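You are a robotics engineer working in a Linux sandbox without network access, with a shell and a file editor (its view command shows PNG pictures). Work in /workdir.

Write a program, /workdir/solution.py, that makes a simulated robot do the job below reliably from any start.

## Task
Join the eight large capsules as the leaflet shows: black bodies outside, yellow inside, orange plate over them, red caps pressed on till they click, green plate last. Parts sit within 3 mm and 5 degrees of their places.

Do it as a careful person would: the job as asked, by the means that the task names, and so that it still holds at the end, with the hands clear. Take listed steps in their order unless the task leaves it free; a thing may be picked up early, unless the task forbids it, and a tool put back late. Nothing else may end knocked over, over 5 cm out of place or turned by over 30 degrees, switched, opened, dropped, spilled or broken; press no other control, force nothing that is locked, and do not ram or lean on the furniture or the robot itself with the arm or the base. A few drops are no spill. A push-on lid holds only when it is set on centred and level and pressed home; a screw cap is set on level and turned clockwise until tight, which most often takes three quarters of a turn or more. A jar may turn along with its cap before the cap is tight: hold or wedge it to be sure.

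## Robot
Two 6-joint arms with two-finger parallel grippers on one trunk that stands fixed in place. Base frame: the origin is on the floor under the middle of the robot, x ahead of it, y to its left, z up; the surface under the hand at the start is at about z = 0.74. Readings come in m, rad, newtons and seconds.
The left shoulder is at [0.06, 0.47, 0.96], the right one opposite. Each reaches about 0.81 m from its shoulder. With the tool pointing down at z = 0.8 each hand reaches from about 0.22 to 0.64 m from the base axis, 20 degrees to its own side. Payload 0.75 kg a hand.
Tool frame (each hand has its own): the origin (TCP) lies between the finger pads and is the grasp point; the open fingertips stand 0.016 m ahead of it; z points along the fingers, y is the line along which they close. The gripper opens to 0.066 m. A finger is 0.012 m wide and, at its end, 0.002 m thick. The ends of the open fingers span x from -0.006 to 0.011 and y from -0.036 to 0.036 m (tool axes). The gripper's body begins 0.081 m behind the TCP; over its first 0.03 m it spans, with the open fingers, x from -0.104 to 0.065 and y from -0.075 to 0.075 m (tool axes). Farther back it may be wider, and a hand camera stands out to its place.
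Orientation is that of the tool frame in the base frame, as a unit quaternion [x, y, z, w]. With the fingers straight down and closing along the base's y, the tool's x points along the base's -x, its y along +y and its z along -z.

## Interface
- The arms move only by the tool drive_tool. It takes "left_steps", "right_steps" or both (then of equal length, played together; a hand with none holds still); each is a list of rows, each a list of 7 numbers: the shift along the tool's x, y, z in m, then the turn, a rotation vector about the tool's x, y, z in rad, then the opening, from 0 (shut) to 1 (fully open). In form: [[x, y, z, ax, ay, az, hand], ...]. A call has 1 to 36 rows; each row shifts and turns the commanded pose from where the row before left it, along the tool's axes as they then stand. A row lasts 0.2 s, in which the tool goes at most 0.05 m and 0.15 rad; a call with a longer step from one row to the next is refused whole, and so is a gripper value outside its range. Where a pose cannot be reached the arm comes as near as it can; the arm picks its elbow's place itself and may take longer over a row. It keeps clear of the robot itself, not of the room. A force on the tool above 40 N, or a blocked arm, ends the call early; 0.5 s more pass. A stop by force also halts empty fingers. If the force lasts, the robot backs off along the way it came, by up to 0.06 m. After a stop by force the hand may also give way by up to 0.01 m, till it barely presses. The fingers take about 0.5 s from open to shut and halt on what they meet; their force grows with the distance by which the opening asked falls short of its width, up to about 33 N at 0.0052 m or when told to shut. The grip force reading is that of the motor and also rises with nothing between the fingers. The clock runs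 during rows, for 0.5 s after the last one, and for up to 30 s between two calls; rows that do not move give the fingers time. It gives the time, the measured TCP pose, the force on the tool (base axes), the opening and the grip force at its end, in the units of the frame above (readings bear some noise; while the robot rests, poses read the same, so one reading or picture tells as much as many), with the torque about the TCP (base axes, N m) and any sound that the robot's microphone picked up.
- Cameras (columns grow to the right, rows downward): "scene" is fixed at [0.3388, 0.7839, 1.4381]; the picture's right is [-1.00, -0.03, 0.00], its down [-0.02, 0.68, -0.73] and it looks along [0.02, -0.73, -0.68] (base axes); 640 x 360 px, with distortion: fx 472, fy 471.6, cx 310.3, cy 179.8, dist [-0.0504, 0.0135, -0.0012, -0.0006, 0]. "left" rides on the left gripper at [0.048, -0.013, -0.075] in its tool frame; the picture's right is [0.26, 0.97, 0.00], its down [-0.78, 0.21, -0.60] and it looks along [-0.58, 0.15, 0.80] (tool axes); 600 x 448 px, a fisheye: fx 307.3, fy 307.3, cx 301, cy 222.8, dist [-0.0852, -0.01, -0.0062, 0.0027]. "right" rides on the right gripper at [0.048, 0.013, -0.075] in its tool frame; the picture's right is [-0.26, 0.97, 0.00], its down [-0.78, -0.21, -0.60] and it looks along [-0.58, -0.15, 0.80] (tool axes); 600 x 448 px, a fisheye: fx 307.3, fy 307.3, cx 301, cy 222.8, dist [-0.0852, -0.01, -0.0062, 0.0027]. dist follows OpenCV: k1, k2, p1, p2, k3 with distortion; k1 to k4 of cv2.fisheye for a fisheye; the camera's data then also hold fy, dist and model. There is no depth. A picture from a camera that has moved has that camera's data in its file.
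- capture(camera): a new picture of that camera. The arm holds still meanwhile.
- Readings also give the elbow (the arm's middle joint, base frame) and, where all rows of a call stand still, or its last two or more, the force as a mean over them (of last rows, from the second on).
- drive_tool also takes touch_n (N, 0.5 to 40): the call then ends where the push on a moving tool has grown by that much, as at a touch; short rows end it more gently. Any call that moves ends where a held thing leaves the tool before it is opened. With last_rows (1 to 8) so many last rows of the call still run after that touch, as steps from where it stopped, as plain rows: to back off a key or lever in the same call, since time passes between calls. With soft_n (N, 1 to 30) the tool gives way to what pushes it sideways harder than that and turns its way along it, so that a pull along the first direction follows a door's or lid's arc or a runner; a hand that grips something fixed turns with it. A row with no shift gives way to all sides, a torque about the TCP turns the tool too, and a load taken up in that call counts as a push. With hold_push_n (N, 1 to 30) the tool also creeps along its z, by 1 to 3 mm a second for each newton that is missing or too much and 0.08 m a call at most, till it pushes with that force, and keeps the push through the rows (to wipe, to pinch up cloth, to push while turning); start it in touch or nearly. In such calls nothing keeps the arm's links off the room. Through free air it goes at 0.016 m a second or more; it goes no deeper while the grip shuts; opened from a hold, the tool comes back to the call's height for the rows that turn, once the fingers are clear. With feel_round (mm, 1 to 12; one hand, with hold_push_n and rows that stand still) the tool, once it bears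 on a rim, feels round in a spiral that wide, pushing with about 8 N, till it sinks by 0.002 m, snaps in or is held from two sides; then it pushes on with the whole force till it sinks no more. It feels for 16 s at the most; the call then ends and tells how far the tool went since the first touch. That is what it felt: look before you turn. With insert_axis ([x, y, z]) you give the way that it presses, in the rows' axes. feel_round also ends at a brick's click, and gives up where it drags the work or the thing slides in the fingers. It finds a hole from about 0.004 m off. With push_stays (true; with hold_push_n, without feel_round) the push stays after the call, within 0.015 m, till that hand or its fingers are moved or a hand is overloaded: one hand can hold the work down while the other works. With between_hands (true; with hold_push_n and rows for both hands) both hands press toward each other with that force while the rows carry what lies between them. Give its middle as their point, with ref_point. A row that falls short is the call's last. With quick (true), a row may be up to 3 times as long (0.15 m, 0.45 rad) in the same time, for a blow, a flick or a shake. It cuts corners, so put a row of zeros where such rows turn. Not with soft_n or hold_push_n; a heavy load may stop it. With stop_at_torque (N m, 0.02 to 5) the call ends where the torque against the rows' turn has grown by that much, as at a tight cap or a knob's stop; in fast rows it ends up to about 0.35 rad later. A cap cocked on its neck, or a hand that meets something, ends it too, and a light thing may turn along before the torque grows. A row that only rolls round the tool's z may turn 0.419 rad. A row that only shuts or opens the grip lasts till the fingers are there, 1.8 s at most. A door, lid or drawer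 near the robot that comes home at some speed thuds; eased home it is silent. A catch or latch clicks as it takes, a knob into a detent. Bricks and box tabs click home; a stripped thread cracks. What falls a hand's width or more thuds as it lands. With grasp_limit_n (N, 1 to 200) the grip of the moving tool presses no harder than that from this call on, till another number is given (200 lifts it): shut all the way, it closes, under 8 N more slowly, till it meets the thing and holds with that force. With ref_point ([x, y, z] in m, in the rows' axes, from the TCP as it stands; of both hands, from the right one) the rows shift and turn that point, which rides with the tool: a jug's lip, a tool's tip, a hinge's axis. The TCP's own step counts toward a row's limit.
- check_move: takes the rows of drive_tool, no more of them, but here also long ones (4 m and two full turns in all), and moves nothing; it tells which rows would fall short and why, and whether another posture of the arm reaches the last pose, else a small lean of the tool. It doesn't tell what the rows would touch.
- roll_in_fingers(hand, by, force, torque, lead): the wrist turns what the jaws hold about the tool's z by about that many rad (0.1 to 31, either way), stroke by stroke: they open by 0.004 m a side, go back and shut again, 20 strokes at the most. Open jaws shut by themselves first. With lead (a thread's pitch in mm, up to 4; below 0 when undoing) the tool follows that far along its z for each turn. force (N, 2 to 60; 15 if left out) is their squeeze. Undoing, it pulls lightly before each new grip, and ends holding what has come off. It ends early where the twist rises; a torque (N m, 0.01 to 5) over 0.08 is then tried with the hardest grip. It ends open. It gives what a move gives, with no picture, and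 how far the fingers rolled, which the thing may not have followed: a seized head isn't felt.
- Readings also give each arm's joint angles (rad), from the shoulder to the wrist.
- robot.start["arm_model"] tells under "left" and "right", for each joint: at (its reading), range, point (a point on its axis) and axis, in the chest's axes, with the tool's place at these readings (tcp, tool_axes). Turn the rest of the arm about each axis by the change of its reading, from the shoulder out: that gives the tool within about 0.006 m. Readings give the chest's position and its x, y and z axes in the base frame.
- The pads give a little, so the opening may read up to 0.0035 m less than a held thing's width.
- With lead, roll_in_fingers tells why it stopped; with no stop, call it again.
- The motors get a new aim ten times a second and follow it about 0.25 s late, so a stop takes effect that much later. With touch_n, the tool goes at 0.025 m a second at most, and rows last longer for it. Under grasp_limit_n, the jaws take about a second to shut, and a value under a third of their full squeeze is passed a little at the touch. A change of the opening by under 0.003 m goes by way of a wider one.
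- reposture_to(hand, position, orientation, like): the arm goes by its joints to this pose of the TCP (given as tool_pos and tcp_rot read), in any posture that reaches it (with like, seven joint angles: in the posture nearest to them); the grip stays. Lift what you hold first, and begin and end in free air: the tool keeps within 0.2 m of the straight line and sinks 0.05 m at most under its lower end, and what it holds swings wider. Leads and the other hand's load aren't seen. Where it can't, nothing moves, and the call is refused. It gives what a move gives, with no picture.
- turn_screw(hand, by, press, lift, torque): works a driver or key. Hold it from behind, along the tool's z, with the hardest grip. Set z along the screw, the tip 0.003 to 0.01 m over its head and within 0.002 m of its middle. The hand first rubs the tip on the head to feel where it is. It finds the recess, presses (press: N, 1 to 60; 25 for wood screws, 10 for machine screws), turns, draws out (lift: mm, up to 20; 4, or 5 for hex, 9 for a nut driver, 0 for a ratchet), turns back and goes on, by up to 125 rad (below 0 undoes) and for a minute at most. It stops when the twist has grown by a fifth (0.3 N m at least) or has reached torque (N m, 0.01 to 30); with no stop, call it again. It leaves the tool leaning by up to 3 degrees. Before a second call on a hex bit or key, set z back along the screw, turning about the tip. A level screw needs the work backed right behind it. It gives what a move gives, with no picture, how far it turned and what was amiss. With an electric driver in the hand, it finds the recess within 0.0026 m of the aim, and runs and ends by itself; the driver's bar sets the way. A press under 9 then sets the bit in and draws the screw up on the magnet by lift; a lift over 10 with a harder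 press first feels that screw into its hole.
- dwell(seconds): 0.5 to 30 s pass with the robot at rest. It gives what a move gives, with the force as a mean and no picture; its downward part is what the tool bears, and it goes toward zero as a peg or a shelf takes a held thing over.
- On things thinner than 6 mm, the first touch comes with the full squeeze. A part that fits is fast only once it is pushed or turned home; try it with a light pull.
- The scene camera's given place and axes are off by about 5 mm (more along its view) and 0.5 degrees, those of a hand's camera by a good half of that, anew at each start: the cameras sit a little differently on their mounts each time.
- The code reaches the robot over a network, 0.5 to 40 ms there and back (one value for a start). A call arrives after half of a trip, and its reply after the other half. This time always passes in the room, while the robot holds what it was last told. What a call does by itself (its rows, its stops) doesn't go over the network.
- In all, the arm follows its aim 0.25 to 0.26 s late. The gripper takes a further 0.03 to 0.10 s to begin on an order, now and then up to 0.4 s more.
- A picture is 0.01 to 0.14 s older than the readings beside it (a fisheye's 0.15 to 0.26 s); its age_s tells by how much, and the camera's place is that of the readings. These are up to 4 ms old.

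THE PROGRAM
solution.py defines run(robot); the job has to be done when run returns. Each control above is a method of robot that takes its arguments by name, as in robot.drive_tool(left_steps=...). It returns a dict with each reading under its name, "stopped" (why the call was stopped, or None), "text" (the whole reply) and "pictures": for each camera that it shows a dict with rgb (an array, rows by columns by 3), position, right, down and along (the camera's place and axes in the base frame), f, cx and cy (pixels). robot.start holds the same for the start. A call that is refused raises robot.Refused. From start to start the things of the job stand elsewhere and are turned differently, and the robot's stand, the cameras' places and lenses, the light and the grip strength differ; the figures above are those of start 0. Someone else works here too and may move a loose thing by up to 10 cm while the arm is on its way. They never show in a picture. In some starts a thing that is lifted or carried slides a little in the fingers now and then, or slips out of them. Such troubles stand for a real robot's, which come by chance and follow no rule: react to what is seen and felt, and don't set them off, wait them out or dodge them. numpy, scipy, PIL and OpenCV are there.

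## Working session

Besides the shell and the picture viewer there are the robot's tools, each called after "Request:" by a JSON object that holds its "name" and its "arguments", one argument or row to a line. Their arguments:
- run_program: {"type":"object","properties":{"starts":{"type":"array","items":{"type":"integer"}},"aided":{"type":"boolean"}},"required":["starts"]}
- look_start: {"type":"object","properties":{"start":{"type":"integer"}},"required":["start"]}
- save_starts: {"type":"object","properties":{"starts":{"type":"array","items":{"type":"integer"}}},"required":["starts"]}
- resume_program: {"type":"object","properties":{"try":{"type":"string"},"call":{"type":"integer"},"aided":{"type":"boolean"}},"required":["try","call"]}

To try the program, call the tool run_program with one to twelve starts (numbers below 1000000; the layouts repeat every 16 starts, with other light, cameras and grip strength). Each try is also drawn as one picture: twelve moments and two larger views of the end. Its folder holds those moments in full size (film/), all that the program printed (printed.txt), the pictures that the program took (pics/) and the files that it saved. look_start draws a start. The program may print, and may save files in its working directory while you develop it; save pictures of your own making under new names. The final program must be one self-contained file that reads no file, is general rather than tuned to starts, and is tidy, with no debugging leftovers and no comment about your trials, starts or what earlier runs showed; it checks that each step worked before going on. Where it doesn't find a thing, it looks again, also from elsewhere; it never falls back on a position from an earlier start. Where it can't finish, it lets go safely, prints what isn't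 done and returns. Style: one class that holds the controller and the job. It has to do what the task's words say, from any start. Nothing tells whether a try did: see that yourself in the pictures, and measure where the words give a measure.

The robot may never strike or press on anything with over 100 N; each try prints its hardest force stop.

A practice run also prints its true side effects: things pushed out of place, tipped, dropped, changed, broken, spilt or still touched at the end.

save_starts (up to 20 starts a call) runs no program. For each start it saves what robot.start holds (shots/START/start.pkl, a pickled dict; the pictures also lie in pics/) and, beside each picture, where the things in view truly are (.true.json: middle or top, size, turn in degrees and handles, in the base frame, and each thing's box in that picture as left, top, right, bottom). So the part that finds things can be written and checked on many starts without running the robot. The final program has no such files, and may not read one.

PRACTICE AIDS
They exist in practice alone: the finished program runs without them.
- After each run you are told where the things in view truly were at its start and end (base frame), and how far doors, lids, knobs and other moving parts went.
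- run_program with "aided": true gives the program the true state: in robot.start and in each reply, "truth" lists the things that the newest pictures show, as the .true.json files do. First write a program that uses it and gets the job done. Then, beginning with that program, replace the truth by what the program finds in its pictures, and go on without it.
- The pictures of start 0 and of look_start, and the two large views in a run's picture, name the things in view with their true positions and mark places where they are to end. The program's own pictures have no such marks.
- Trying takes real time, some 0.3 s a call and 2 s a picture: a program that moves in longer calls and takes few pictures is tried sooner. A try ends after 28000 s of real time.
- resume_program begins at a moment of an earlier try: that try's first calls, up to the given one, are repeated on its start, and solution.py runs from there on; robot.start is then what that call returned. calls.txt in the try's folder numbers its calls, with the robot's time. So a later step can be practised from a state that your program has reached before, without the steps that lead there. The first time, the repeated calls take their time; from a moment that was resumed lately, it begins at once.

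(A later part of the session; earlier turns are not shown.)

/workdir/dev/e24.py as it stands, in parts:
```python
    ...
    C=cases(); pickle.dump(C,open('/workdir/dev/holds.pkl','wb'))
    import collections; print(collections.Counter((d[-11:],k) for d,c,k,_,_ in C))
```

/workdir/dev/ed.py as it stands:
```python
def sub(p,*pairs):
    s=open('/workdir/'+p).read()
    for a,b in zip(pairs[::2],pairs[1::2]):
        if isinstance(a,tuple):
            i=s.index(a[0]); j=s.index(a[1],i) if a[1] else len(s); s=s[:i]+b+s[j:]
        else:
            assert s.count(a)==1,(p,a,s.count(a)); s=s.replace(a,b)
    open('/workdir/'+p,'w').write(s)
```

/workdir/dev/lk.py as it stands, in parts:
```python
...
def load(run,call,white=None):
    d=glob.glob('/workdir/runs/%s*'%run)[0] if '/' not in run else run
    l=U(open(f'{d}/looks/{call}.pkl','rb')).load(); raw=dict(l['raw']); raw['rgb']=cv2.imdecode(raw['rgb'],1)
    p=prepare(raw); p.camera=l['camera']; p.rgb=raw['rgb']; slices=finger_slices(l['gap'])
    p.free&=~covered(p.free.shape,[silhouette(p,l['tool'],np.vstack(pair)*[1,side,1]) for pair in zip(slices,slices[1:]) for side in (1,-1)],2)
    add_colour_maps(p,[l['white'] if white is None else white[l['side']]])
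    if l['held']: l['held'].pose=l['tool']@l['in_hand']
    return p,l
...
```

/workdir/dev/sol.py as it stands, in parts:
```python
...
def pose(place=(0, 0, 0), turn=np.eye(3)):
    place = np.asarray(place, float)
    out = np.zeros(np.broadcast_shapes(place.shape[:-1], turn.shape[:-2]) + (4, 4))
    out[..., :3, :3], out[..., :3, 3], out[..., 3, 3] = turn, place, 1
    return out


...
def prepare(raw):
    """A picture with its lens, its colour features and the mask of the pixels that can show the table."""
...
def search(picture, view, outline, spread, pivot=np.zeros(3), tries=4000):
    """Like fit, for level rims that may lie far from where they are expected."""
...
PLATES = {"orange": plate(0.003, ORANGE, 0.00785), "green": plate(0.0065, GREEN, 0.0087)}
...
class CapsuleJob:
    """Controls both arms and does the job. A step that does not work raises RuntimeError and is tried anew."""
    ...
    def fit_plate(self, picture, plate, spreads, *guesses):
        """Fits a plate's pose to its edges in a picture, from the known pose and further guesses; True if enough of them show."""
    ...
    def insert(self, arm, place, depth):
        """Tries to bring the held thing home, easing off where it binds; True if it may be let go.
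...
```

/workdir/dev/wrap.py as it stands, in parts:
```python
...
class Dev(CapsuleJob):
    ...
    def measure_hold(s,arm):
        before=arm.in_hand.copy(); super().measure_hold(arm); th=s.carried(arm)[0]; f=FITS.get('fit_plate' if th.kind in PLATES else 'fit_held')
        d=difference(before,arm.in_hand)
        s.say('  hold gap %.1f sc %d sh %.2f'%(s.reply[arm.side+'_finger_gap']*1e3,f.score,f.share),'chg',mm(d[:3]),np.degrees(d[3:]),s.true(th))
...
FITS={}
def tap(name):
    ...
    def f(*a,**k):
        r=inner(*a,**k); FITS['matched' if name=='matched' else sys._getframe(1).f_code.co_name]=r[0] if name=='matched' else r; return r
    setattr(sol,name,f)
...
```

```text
  File "/workdir/dev/wrap.py", line 101, in act
    try: action(*a)
         ~~~~~~^^^^
  File "/workdir/dev/wrap.py", line 65, in do_step
    s.say('STEP',i,STEPS[i][0]); super().do_step(i)
                                 ~~~~~~~~~~~~~~~^^^
  File "/workdir/dev/sol.py", line 1676, in do_step
    self.put(move.arm, move)
    ~~~~~~~~^^^^^^^^^^^^^^^^
  File "/workdir/dev/sol.py", line 1508, in put
    self.measure_hold(arm)
    ~~~~~~~~~~~~~~~~~^^^^^
  File "/workdir/dev/wrap.py", line 84, in measure_hold
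    s.say('  hold gap %.1f sc %d sh %.2f'%(s.reply[arm.side+'_finger_gap']*1e3,f.score,f.share),'chg',mm(d[:3]),np.degrees(d[3:]),s.true(th))
                                                                               ^^^^^^^
AttributeError: 'NoneType' object has no attribute 'score'

start 56: the program crashed; ended at 476 s after 300 calls; force stops 0; side effects: jc middle is still touched; picture: runs/034_start56/film.png
truly, at the start (base frame, m): large charcoal capsule body middle [0.621, 0.118, 0.769], turned -33.0 degrees; large turmeric capsule body middle [0.317, 0.247, 0.757], turned -5.0 degrees; large turmeric capsule body middle [0.591, 0.066, 0.769], turned -23.0 degrees; large charcoal capsule body middle [0.31, 0.069, 0.757], turned 76.0 degrees; large charcoal capsule body middle [0.603, 0.281, 0.769], turned -103.0 degrees; large turmeric capsule body middle [0.632, 0.172, 0.769], turned 32.0 degrees; large turmeric capsule body middle [0.315, 0.153, 0.757], turned 135.0 degrees; large charcoal capsule body middle [0.545, 0.356, 0.769], turned 30.0 degrees; large middle plate middle [0.395, 0.06, 0.767], turned -90.0 degrees; large capping plate middle [0.61, -0.153, 0.77], turned -90.0 degrees; large red cap middle [0.313, -0.223, 0.75], turned 106.0 degrees; large red cap middle [0.587, -0.279, 0.75], turned -46.0 degrees; large red cap middle [0.338, -0.287, 0.75], turned 153.0 degrees; large red cap middle [0.407, -0.069, 0.762], turned -16.0 degrees; large red cap middle [0.532, -0.128, 0.762], turned 65.0 degrees; large red cap middle [0.462, -0.102, 0.762], turned 145.0 degrees
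truly, at the end (base frame, m): large charcoal capsule body middle [0.534, 0.006, 0.781], turned -40.0 degrees; large turmeric capsule body middle [0.505, 0.078, 0.781], turned -177.0 degrees; large turmeric capsule body middle [0.535, 0.041, 0.781], turned -79.0 degrees; large charcoal capsule body middle [0.506, 0.005, 0.781], turned -112.0 degrees; large charcoal capsule body middle [0.534, 0.114, 0.781], turned -79.0 degrees; large turmeric capsule body middle [0.535, 0.077, 0.781], turned 18.0 degrees; large turmeric capsule body middle [0.506, 0.042, 0.781], turned -22.0 degrees; large middle plate middle [0.396, 0.06, 0.801], turned -90.0 degrees; large capping plate middle [0.61, -0.153, 0.77], turned -90.0 degrees; large red cap middle [0.313, -0.223, 0.75], turned 106.0 degrees; large red cap middle [0.587, -0.279, 0.75], turned -46.0 degrees; large red cap middle [0.338, -0.287, 0.75], turned 153.0 degrees; large red cap middle [0.407, -0.069, 0.762], turned -16.0 degrees; large red cap middle [0.532, -0.128, 0.762], turned 65.0 degrees; large red cap middle [0.462, -0.102, 0.762], turned 145.0 degrees; large red cap middle [0.307, -0.127, 0.75], turned 125.0 degrees
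Traceback (most recent call last):
  File "solution.py", line 2, in run
    def run(robot): wrap.run(robot,extra=wrap.drops)
                    ~~~~~~~~^^^^^^^^^^^^^^^^^^^^^^^^
  File "/workdir/dev/wrap.py", line 138, in run
    try: job.run(); extra and extra(job)
         ~~~~~~~^^
  File "/workdir/dev/sol.py", line 1720, in run
    if self.steps_left() and not self.attempt(self.do_step, self.steps_left()[0]):
                                 ~~~~~~~~~~~~^^^^^^^^^^^^^^^^^^^^^^^^^^^^^^^^^^^^
  File "/workdir/dev/wrap.py", line 103, in attempt
    return super().attempt(act,*a)
           ~~~~~~~~~~~~~~~^^^^^^^^
  File "/workdir/dev/sol.py", line 1711, in attempt
    action(*arguments)
    ~~~~~~^^^^^^^^^^^^
  File "/workdir/dev/wrap.py", line 101, in act
    try: action(*a)
         ~~~~~~^^^^
  File "/workdir/dev/wrap.py", line 65, in do_step
    s.say('STEP',i,STEPS[i][0]); super().do_step(i)
                                 ~~~~~~~~~~~~~~~^^^
  File "/workdir/dev/sol.py", line 1676, in do_step
    self.put(move.arm, move)
    ~~~~~~~~^^^^^^^^^^^^^^^^
  File "/workdir/dev/sol.py", line 1508, in put
    self.measure_hold(arm)
    ~~~~~~~~~~~~~~~~~^^^^^
  File "/workdir/dev/wrap.py", line 84, in measure_hold
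    s.say('  hold gap %.1f sc %d sh %.2f'%(s.reply[arm.side+'_finger_gap']*1e3,f.score,f.share),'chg',mm(d[:3]),np.degrees(d[3:]),s.true(th))
                                                                               ^^^^^^^
AttributeError: 'NoneType' object has no attribute 'score'

start 58: the program crashed; ended at 527 s after 328 calls; force stops 0; side effects: jc middle is still touched; picture: runs/034_start58/film.png
truly, at the start (base frame, m): large turmeric capsule body middle [0.592, 0.307, 0.769], turned 74.0 degrees; large turmeric capsule body middle [0.615, 0.074, 0.769], turned -25.0 degrees; large charcoal capsule body middle [0.541, 0.256, 0.769], turned -52.0 degrees; large charcoal capsule body middle [0.476, 0.424, 0.757], turned 95.0 degrees; large turmeric capsule body middle [0.355, 0.271, 0.769], turned 114.0 degrees; large turmeric capsule body middle [0.59, 0.351, 0.769], turned 112.0 degrees; large charcoal capsule body middle [0.559, 0.408, 0.757], turned -115.0 degrees; large middle plate middle [0.395, 0.06, 0.767], turned -90.0 degrees; large capping plate middle [0.61, -0.153, 0.77], turned -90.0 degrees; large red cap middle [0.316, -0.027, 0.75], turned 162.0 degrees; large red cap middle [0.475, 0.196, 0.762], turned 5.0 degrees; large red cap middle [0.594, 0.04, 0.762], turned 129.0 degrees; large red cap middle [0.514, -0.288, 0.75], turned 42.0 degrees; large red cap middle [0.309, 0.04, 0.75], turned 0.0 degrees; large red cap middle [0.345, -0.243, 0.762], turned 118.0 degrees; large red cap middle [0.388, -0.176, 0.762], turned -130.0 degrees
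truly, at the end (base frame, m): large charcoal capsule body middle [0.533, 0.006, 0.781], turned -83.0 degrees; large turmeric capsule body middle [0.535, 0.078, 0.781], turned 65.0 degrees; large turmeric capsule body middle [0.535, 0.042, 0.781], turned -24.0 degrees; large charcoal capsule body middle [0.534, 0.114, 0.781], turned 1.0 degrees; large charcoal capsule body middle [0.505, 0.114, 0.781], turned -80.0 degrees; large turmeric capsule body middle [0.506, 0.042, 0.781], turned -73.0 degrees; large turmeric capsule body middle [0.507, 0.078, 0.781], turned -173.0 degrees; large charcoal capsule body middle [0.506, 0.006, 0.781], turned -3.0 degrees; large middle plate middle [0.395, 0.061, 0.801], turned -90.0 degrees; large capping plate middle [0.61, -0.153, 0.77], turned -90.0 degrees; large red cap middle [0.316, -0.027, 0.75], turned 162.0 degrees; large red cap middle [0.447, -0.053, 0.762], turned 106.0 degrees; large red cap middle [0.514, -0.288, 0.75], turned 42.0 degrees; large red cap middle [0.309, 0.04, 0.75], turned 0.0 degrees; large red cap middle [0.345, -0.243, 0.762], turned 118.0 degrees; large red cap middle [0.388, -0.176, 0.762], turned -130.0 degrees
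Traceback (most recent call last):
  File "solution.py", line 2, in run
    def run(robot): wrap.run(robot,extra=wrap.drops)
                    ~~~~~~~~^^^^^^^^^^^^^^^^^^^^^^^^
  File "/workdir/dev/wrap.py", line 138, in run
    try: job.run(); extra and extra(job)
         ~~~~~~~^^
  File "/workdir/dev/sol.py", line 1720, in run
    if self.steps_left() and not self.attempt(self.do_step, self.steps_left()[0]):
                                 ~~~~~~~~~~~~^^^^^^^^^^^^^^^^^^^^^^^^^^^^^^^^^^^^
  File "/workdir/dev/wrap.py", line 103, in attempt
    return super().attempt(act,*a)
           ~~~~~~~~~~~~~~~^^^^^^^^
  File "/workdir/dev/sol.py", line 1711, in attempt
    action(*arguments)
    ~~~~~~^^^^^^^^^^^^
  File "/workdir/dev/wrap.py", line 101, in act
    try: action(*a)
         ~~~~~~^^^^
  File "/workdir/dev/wrap.py", line 65, in do_step
    s.say('STEP',i,STEPS[i][0]); super().do_step(i)
                                 ~~~~~~~~~~~~~~~^^^
  File "/workdir/dev/sol.py", line 1676, in do_step
    self.put(move.arm, move)
    ~~~~~~~~^^^^^^^^^^^^^^^^
  File "/workdir/dev/sol.py", line 1508, in put
    self.measure_hold(arm)
    ~~~~~~~~~~~~~~~~~^^^^^
  File "/workdir/dev/wrap.py", line 84, in measure_hold
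    s.say('  hold gap %.1f sc %d sh %.2f'%(s.reply[arm.side+'_finger_gap']*1e3,f.score,f.share),'chg',mm(d[:3]),np.degrees(d[3:]),s.true(th))
                                                                               ^^^^^^^
AttributeError: 'NoneType' object has no attribute 'score'

start 59: the program crashed; ended at 680 s after 360 calls; force stops 0; side effects: jc middle is still touched; picture: runs/034_start59/film.png
truly, at the start (base frame, m): large charcoal capsule body middle [0.377, 0.238, 0.757], turned 29.0 degrees; large turmeric capsule body middle [0.488, 0.075, 0.769], turned -79.0 degrees; large turmeric capsule body middle [0.369, 0.273, 0.757], turned 49.0 degrees; large charcoal capsule body middle [0.478, 0.262, 0.757], turned 28.0 degrees; large charcoal capsule body middle [0.426, 0.268, 0.757], turned -44.0 degrees; large turmeric capsule body middle [0.539, 0.124, 0.769], turned -24.0 degrees; large turmeric capsule body middle [0.307, 0.046, 0.769], turned -107.0 degrees; large charcoal capsule body middle [0.553, 0.039, 0.769], turned 11.0 degrees; large middle plate middle [0.345, -0.09, 0.767], turned -90.0 degrees; large capping plate middle [0.576, -0.39, 0.758], turned -1.0 degrees; large red cap middle [0.51, -0.244, 0.762], turned -166.0 degrees; large red cap middle [0.278, -0.137, 0.762], turned 122.0 degrees; large red cap middle [0.314, -0.311, 0.762], turned 50.0 degrees; large red cap middle [0.373, -0.212, 0.762], turned -142.0 degrees; large red cap middle [0.319, -0.456, 0.75], turned 155.0 degrees; large red cap middle [0.29, -0.074, 0.762], turned -104.0 degrees
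truly, at the end (base frame, m): large charcoal capsule body middle [0.483, -0.036, 0.781], turned 149.0 degrees; large turmeric capsule body middle [0.485, -0.109, 0.781], turned -11.0 degrees; large turmeric capsule body middle [0.455, -0.071, 0.781], turned -101.0 degrees; large charcoal capsule body middle [0.456, -0.143, 0.781], turned -11.0 degrees; large charcoal capsule body middle [0.456, -0.035, 0.781], turned 151.0 degrees; large turmeric capsule body middle [0.483, -0.071, 0.781], turned 43.0 degrees; large turmeric capsule body middle [0.455, -0.108, 0.781], turned -169.0 degrees; large charcoal capsule body middle [0.484, -0.144, 0.781], turned -110.0 degrees; large middle plate middle [0.346, -0.089, 0.802], turned -90.0 degrees; large capping plate middle [0.576, -0.39, 0.758], turned -1.0 degrees; large red cap middle [0.51, -0.244, 0.762], turned -166.0 degrees; large red cap middle [0.278, -0.137, 0.762], turned 122.0 degrees; large red cap middle [0.314, -0.311, 0.762], turned 50.0 degrees; large red cap middle [0.373, -0.212, 0.762], turned -142.0 degrees; large red cap middle [0.319, -0.456, 0.75], turned 155.0 degrees; large red cap middle [0.29, -0.074, 0.762], turned -104.0 degrees
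Traceback (most recent call last):
  File "solution.py", line 2, in run
    def run(robot): wrap.run(robot,extra=wrap.drops)
                    ~~~~~~~~^^^^^^^^^^^^^^^^^^^^^^^^
  File "/workdir/dev/wrap.py", line 138, in run
    try: job.run(); extra and extra(job)
         ~~~~~~~^^
  File "/workdir/dev/sol.py", line 1720, in run
    if self.steps_left() and not self.attempt(self.do_step, self.steps_left()[0]):
                                 ~~~~~~~~~~~~^^^^^^^^^^^^^^^^^^^^^^^^^^^^^^^^^^^^
  File "/workdir/dev/wrap.py", line 103, in attempt
    return super().attempt(act,*a)
           ~~~~~~~~~~~~~~~^^^^^^^^
  File "/workdir/dev/sol.py", line 1711, in attempt
    action(*arguments)
    ~~~~~~^^^^^^^^^^^^
  File "/workdir/dev/wrap.py", line 101, in act
    try: action(*a)
         ~~~~~~^^^^
  File "/workdir/dev/wrap.py", line 65, in do_step
    s.say('STEP',i,STEPS[i][0]); super().do_step(i)
                                 ~~~~~~~~~~~~~~~^^^
  File "/workdir/dev/sol.py", line 1676, in do_step
    self.put(move.arm, move)
    ~~~~~~~~^^^^^^^^^^^^^^^^
  File "/workdir/dev/sol.py", line 1508, in put
    self.measure_hold(arm)
    ~~~~~~~~~~~~~~~~~^^^^^
  File "/workdir/dev/wrap.py", line 84, in measure_hold
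    s.say('  hold gap %.1f sc %d sh %.2f'%(s.reply[arm.side+'_finger_gap']*1e3,f.score,f.share),'chg',mm(d[:3]),np.degrees(d[3:]),s.true(th))
                                                                               ^^^^^^^
AttributeError: 'NoneType' object has no attribute 'score'

start 60: the program crashed; ended at 548 s after 341 calls; force stops 0; side effects: jc middle is still touched; picture: runs/034_start60/film.png
truly, at the start (base frame, m): large charcoal capsule body middle [0.346, 0.355, 0.769], turned 46.0 degrees; large turmeric capsule body middle [0.451, 0.073, 0.769], turned -105.0 degrees; large turmeric capsule body middle [0.608, 0.235, 0.769], turned 158.0 degrees; large charcoal capsule body middle [0.44, -0.07, 0.769], turned 12.0 degrees; large charcoal capsule body middle [0.334, 0.391, 0.757], turned 33.0 degrees; large turmeric capsule body middle [0.373, -0.061, 0.769], turned -159.0 degrees; large turmeric capsule body middle [0.454, 0.253, 0.769], turned -26.0 degrees; large charcoal capsule body middle [0.455, 0.135, 0.769], turned 4.0 degrees; large middle plate middle [0.395, 0.06, 0.767], turned -90.0 degrees; large capping plate middle [0.622, 0.023, 0.758], turned 91.0 degrees; large red cap middle [0.302, -0.179, 0.75], turned -36.0 degrees; large red cap middle [0.297, 0.178, 0.75], turned 66.0 degrees; large red cap middle [0.453, 0.104, 0.762], turned -89.0 degrees; large red cap middle [0.655, -0.226, 0.75], turned -157.0 degrees; large red cap middle [0.549, -0.125, 0.762], turned 15.0 degrees; large red cap middle [0.347, -0.239, 0.762], turned -23.0 degrees
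truly, at the end (base frame, m): large charcoal capsule body middle [0.505, 0.005, 0.781], turned -104.0 degrees; large turmeric capsule body middle [0.533, 0.043, 0.781], turned -60.0 degrees; large turmeric capsule body middle [0.534, 0.078, 0.781], turned 143.0 degrees; large charcoal capsule body middle [0.534, 0.007, 0.781], turned -10.0 degrees; large turmeric capsule body middle [0.507, 0.041, 0.781], turned -144.0 degrees; large turmeric capsule body middle [0.506, 0.078, 0.781], turned 161.0 degrees; large charcoal capsule body middle [0.535, 0.114, 0.781], turned -123.0 degrees; large middle plate middle [0.395, 0.059, 0.801], turned -90.0 degrees; large capping plate middle [0.622, 0.023, 0.758], turned 91.0 degrees; large red cap middle [0.302, -0.179, 0.75], turned -36.0 degrees; large red cap middle [0.297, 0.178, 0.75], turned 66.0 degrees; large red cap middle [0.453, 0.104, 0.762], turned -89.0 degrees; large red cap middle [0.655, -0.226, 0.75], turned -157.0 degrees; large red cap middle [0.549, -0.125, 0.762], turned 15.0 degrees; large red cap middle [0.381, -0.291, 0.75], turned -163.0 degrees; large red cap middle [0.501, -0.301, 0.75], turned -75.0 degrees
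Traceback (most recent call last):
  File "solution.py", line 2, in run
    def run(robot): wrap.run(robot,extra=wrap.drops)
                    ~~~~~~~~^^^^^^^^^^^^^^^^^^^^^^^^
  File "/workdir/dev/wrap.py", line 138, in run
    try: job.run(); extra and extra(job)
         ~~~~~~~^^
  File "/workdir/dev/sol.py", line 1720, in run
    if self.steps_left() and not self.attempt(self.do_step, self.steps_left()[0]):
                                 ~~~~~~~~~~~~^^^^^^^^^^^^^^^^^^^^^^^^^^^^^^^^^^^^
  File "/workdir/dev/wrap.py", line 103, in attempt
    return super().attempt(act,*a)
           ~~~~~~~~~~~~~~~^^^^^^^^
  File "/workdir/dev/sol.py", line 1711, in attempt
    action(*arguments)
    ~~~~~~^^^^^^^^^^^^
  File "/workdir/dev/wrap.py", line 101, in act
    try: action(*a)
         ~~~~~~^^^^
  File "/workdir/dev/wrap.py", line 65, in do_step
    s.say('STEP',i,STEPS[i][0]); super().do_step(i)
                                 ~~~~~~~~~~~~~~~^^^
  File "/workdir/dev/sol.py", line 1676, in do_step
    self.put(move.arm, move)
    ~~~~~~~~^^^^^^^^^^^^^^^^
  File "/workdir/dev/sol.py", line 1508, in put
    self.measure_hold(arm)
    ~~~~~~~~~~~~~~~~~^^^^^
  File "/workdir/dev/wrap.py", line 84, in measure_hold
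    s.say('  hold gap %.1f sc %d sh %.2f'%(s.reply[arm.side+'_finger_gap']*1e3,f.score,f.share),'chg',mm(d[:3]),np.degrees(d[3:]),s.true(th))
                                                                               ^^^^^^^
AttributeError: 'NoneType' object has no attribute 'score'

start 61: the program crashed; ended at 697 s after 404 calls; force stops 0; side effects: jc middle is still touched; picture: runs/034_start61/film.png
truly, at the start (base frame, m): large charcoal capsule body middle [0.299, 0.066, 0.747], turned 95.0 degrees; large turmeric capsule body middle [0.375, 0.259, 0.757], turned -71.0 degrees; large turmeric capsule body middle [0.33, -0.006, 0.769], turned 63.0 degrees; large charcoal capsule body middle [0.578, 0.202, 0.769], turned 56.0 degrees; large charcoal capsule body middle [0.516, 0.285, 0.757], turned -176.0 degrees; large turmeric capsule body middle [0.459, -0.23, 0.769], turned 51.0 degrees; large turmeric capsule body middle [0.557, 0.114, 0.769], turned -20.0 degrees; large charcoal capsule body middle [0.562, 0.047, 0.769], turned -87.0 degrees; large middle plate middle [0.395, -0.09, 0.767], turned -90.0 degrees; large capping plate middle [0.578, -0.436, 0.756], turned -75.0 degrees; large red cap middle [0.306, -0.276, 0.75], turned 44.0 degrees; large red cap middle [0.388, -0.47, 0.75], turned -107.0 degrees; large red cap middle [0.453, -0.101, 0.762], turned 178.0 degrees; large red cap middle [0.34, -0.298, 0.762], turned 78.0 degrees; large red cap middle [0.594, 0.01, 0.762], turned 19.0 degrees; large red cap middle [0.467, -0.357, 0.762], turned 99.0 degrees
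truly, at the end (base frame, m): large charcoal capsule body middle [0.506, -0.144, 0.781], turned -63.0 degrees; large turmeric capsule body middle [0.506, -0.072, 0.781], turned 102.0 degrees; large turmeric capsule body middle [0.507, -0.107, 0.781], turned -81.0 degrees; large charcoal capsule body middle [0.533, -0.035, 0.781], turned 94.0 degrees; large charcoal capsule body middle [0.507, -0.037, 0.781], turned -56.0 degrees; large turmeric capsule body middle [0.534, -0.108, 0.781], turned -91.0 degrees; large turmeric capsule body middle [0.534, -0.072, 0.781], turned 18.0 degrees; large charcoal capsule body middle [0.533, -0.144, 0.781], turned -176.0 degrees; large middle plate middle [0.394, -0.09, 0.8], turned -90.0 degrees; large capping plate middle [0.578, -0.436, 0.756], turned -75.0 degrees; large red cap middle [0.306, -0.276, 0.75], turned 44.0 degrees; large red cap middle [0.388, -0.47, 0.75], turned -107.0 degrees; large red cap middle [0.453, -0.101, 0.762], turned 177.0 degrees; large red cap middle [0.34, -0.298, 0.762], turned 78.0 degrees; large red cap middle [0.362, 0.098, 0.762], turned -106.0 degrees; large red cap middle [0.467, -0.357, 0.762], turned 99.0 degrees
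Traceback (most recent call last):
  File "solution.py", line 2, in run
    def run(robot): wrap.run(robot,extra=wrap.drops)
                    ~~~~~~~~^^^^^^^^^^^^^^^^^^^^^^^^
  File "/workdir/dev/wrap.py", line 138, in run
    try: job.run(); extra and extra(job)
         ~~~~~~~^^
  File "/workdir/dev/sol.py", line 1720, in run
    if self.steps_left() and not self.attempt(self.do_step, self.steps_left()[0]):
                                 ~~~~~~~~~~~~^^^^^^^^^^^^^^^^^^^^^^^^^^^^^^^^^^^^
  File "/workdir/dev/wrap.py", line 103, in attempt
    return super().attempt(act,*a)
           ~~~~~~~~~~~~~~~^^^^^^^^
  File "/workdir/dev/sol.py", line 1711, in attempt
    action(*arguments)
    ~~~~~~^^^^^^^^^^^^
  File "/workdir/dev/wrap.py", line 101, in act
    try: action(*a)
         ~~~~~~^^^^
  File "/workdir/dev/wrap.py", line 65, in do_step
    s.say('STEP',i,STEPS[i][0]); super().do_step(i)
                                 ~~~~~~~~~~~~~~~^^^
  File "/workdir/dev/sol.py", line 1676, in do_step
    self.put(move.arm, move)
    ~~~~~~~~^^^^^^^^^^^^^^^^
  File "/workdir/dev/sol.py", line 1508, in put
    self.measure_hold(arm)
    ~~~~~~~~~~~~~~~~~^^^^^
  File "/workdir/dev/wrap.py", line 84, in measure_hold
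    s.say('  hold gap %.1f sc %d sh %.2f'%(s.reply[arm.side+'_finger_gap']*1e3,f.score,f.share),'chg',mm(d[:3]),np.degrees(d[3:]),s.true(th))
                                                                               ^^^^^^^
AttributeError: 'NoneType' object has no attribute 'score'

start 62: the program crashed; ended at 506 s after 311 calls; force stops 0; side effects: jc middle is still touched; picture: runs/034_start62/film.png
truly, at the start (base frame, m): large charcoal capsule body middle [0.42, 0.225, 0.769], turned -6.0 degrees; large turmeric capsule body middle [0.677, 0.223, 0.769], turned -146.0 degrees; large turmeric capsule body middle [0.618, 0.172, 0.769], turned -42.0 degrees; large charcoal capsule body middle [0.673, -0.051, 0.769], turned 77.0 degrees; large charcoal capsule body middle [0.382, 0.252, 0.769], turned 57.0 degrees; large turmeric capsule body middle [0.504, 0.218, 0.769], turned -100.0 degrees; large turmeric capsule body middle [0.358, -0.027, 0.757], turned 90.0 degrees; large charcoal capsule body middle [0.391, 0.295, 0.769], turned -84.0 degrees; large middle plate middle [0.445, 0.01, 0.767], turned -90.0 degrees; large capping plate middle [0.511, -0.398, 0.746], turned -7.0 degrees; large red cap middle [0.425, -0.263, 0.762], turned 143.0 degrees; large red cap middle [0.379, -0.323, 0.75], turned 156.0 degrees; large red cap middle [0.538, -0.282, 0.762], turned -137.0 degrees; large red cap middle [0.687, -0.124, 0.762], turned 162.0 degrees; large red cap middle [0.61, -0.256, 0.762], turned 141.0 degrees; large red cap middle [0.469, -0.138, 0.762], turned -127.0 degrees
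truly, at the end (base frame, m): large charcoal capsule body middle [0.585, 0.064, 0.781], turned 152.0 degrees; large turmeric capsule body middle [0.557, 0.027, 0.781], turned -161.0 degrees; large turmeric capsule body middle [0.585, -0.009, 0.781], turned -19.0 degrees; large charcoal capsule body middle [0.585, -0.043, 0.781], turned 112.0 degrees; large charcoal capsule body middle [0.557, -0.045, 0.781], turned -101.0 degrees; large turmeric capsule body middle [0.585, 0.027, 0.781], turned -17.0 degrees; large turmeric capsule body middle [0.557, -0.009, 0.781], turned -165.0 degrees; large charcoal capsule body middle [0.555, 0.065, 0.781], turned 126.0 degrees; large middle plate middle [0.44, 0.012, 0.798], turned -91.0 degrees; large capping plate middle [0.511, -0.398, 0.746], turned -7.0 degrees; large red cap middle [0.425, -0.263, 0.762], turned 143.0 degrees; large red cap middle [0.379, -0.323, 0.75], turned 156.0 degrees; large red cap middle [0.538, -0.282, 0.762], turned -137.0 degrees; large red cap middle [0.687, -0.124, 0.762], turned 162.0 degrees; large red cap middle [0.61, -0.256, 0.762], turned 141.0 degrees; large red cap middle [0.469, -0.138, 0.762], turned -127.0 degrees
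Traceback (most recent call last):
  File "solution.py", line 2, in run
    def run(robot): wrap.run(robot,extra=wrap.drops)
                    ~~~~~~~~^^^^^^^^^^^^^^^^^^^^^^^^
  File "/workdir/dev/wrap.py", line 138, in run
    try: job.run(); extra and extra(job)
         ~~~~~~~^^
  File "/workdir/dev/sol.py", line 1720, in run
    if self.steps_left() and not self.attempt(self.do_step, self.steps_left()[0]):
                                 ~~~~~~~~~~~~^^^^^^^^^^^^^^^^^^^^^^^^^^^^^^^^^^^^
  File "/workdir/dev/wrap.py", line 103, in attempt
    return super().attempt(act,*a)
           ~~~~~~~~~~~~~~~^^^^^^^^
  File "/workdir/dev/sol.py", line 1711, in attempt
    action(*arguments)
    ~~~~~~^^^^^^^^^^^^
  File "/workdir/dev/wrap.py", line 101, in act
    try: action(*a)
         ~~~~~~^^^^
  File "/workdir/dev/wrap.py", line 65, in do_step
    s.say('STEP',i,STEPS[i][0]); super().do_step(i)
                                 ~~~~~~~~~~~~~~~^^^
  File "/workdir/dev/sol.py", line 1676, in do_step
    self.put(move.arm, move)
    ~~~~~~~~^^^^^^^^^^^^^^^^
  File "/workdir/dev/sol.py", line 1508, in put
    self.measure_hold(arm)
    ~~~~~~~~~~~~~~~~~^^^^^
  File "/workdir/dev/wrap.py", line 84, in measure_hold
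    s.say('  hold gap %.1f sc %d sh %.2f'%(s.reply[arm.side+'_finger_gap']*1e3,f.score,f.share),'chg',mm(d[:3]),np.degrees(d[3:]),s.true(th))
                                                                               ^^^^^^^
AttributeError: 'NoneType' object has no attribute 'score'
```

```bash
cd /workdir/dev; cat > /tmp/e3.py <<'EOF'
from ed import sub
sub('dev/wrap.py',"r=inner(*a,**k); FITS['matched' if name=='matched' else sys._getframe(1).f_code.co_name]=r[0] if name=='matched' else r; return r",
"r=inner(*a,**k); FITS['matched' if name=='matched' else sys._getframe(1).f_code.co_qualname.split('.<')[0].split('.')[-1]]=r[0] if name=='matched' else r; return r",
"FITS={}\n","import collections\nFITS=collections.defaultdict(lambda:SimpleNamespace(score=-1,share=-1,step=np.zeros(6)))\n",
"f=FITS.get('fit_plate' if th.kind in PLATES else 'fit_held')","f=FITS['fit_plate' if th.kind in PLATES else 'fit_held']")
EOF
PYTHONPATH=. python /tmp/e3.py; cd /workdir; grep "SETBACK\|STRAIGHT\|PRESS\|SEARCH\|FETCH\|out of reach" runs/034*/dev.log | grep -v NoneType | cut -c1-150; grep -c "P2\[" runs/034*/dev.log | tr '\n' ' '; python - <<'EOF'
import re,glob,numpy as np
for run in ('033','034'):
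    z=[]
    for f in glob.glob(f'/workdir/runs/{run}*/dev.log'):
        for l in open(f):
            m=re.search(r'hold gap 1[23]\.\d.*true-est\((.*?)\) tilt (\d+)',l)
            if m and int(m.group(2))<10: z.append([float(x) for x in m.group(1).split(',')])
    z=np.array(z); print(run,len(z),np.percentile(z,[2,10,50,90,98],axis=0).round(1).T.tolist())
EOF
```

```text
runs/034_start52/dev.log:  95   182 SETBACK do_step the yellow part is not where it was seen
runs/034_start59/dev.log:  48   122 SETBACK do_step the yellow part is not where it was seen
runs/034_start49/dev.log:0 runs/034_start50/dev.log:2 runs/034_start51/dev.log:0 runs/034_start52/dev.log:0 runs/034_start53/dev.log:0 runs/034_start55/dev.log:1 runs/034_start56/dev.log:0 runs/034_start58/dev.log:0 runs/034_start59/dev.log:0 runs/034_start60/dev.log:2 runs/034_start61/dev.log:0 runs/034_start62/dev.log:1 033 309 [[-1.1, -0.8, 0.0, 0.6, 1.0], [-1.0, -0.7, 0.0, 0.7, 1.2], [-3.6, -2.3, -0.6, 0.5, 1.3]]
034 305 [[-1.4, -0.7, -0.1, 0.6, 1.2], [-1.2, -0.8, 0.0, 0.6, 1.1], [-3.8, -2.4, -0.5, 0.5, 1.4]]
```

```bash
cd /workdir; cat > /tmp/t.py <<'EOF'
import sys; sys.path.insert(0,'/workdir/dev'); import wrap,sol,glob,cv2,numpy as np
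from types import SimpleNamespace
f=sorted(glob.glob('runs/034_start49/looks/*.pkl'),key=lambda f:int(f.split('/')[-1][:-4]))[-1]
d=wrap.U(open(f,'rb')).load(); raw=d['raw']; raw['rgb']=cv2.imdecode(raw['rgb'],1)
p=sol.prepare(raw); p.camera=d['camera']
job=sol.CapsuleJob.__new__(sol.CapsuleJob); job.things=d['things']
print(job.fit_plate(p,d['held'],[0.001,0.003,0.003,0.05,0.02,0.02],sol.pose((0,0,.78))),wrap.FITS['fit_plate'].score,list(wrap.FITS))
EOF
python /tmp/t.py
```

```text
True 5.81921777623648 ['best_fit', 'fit_plate']
```

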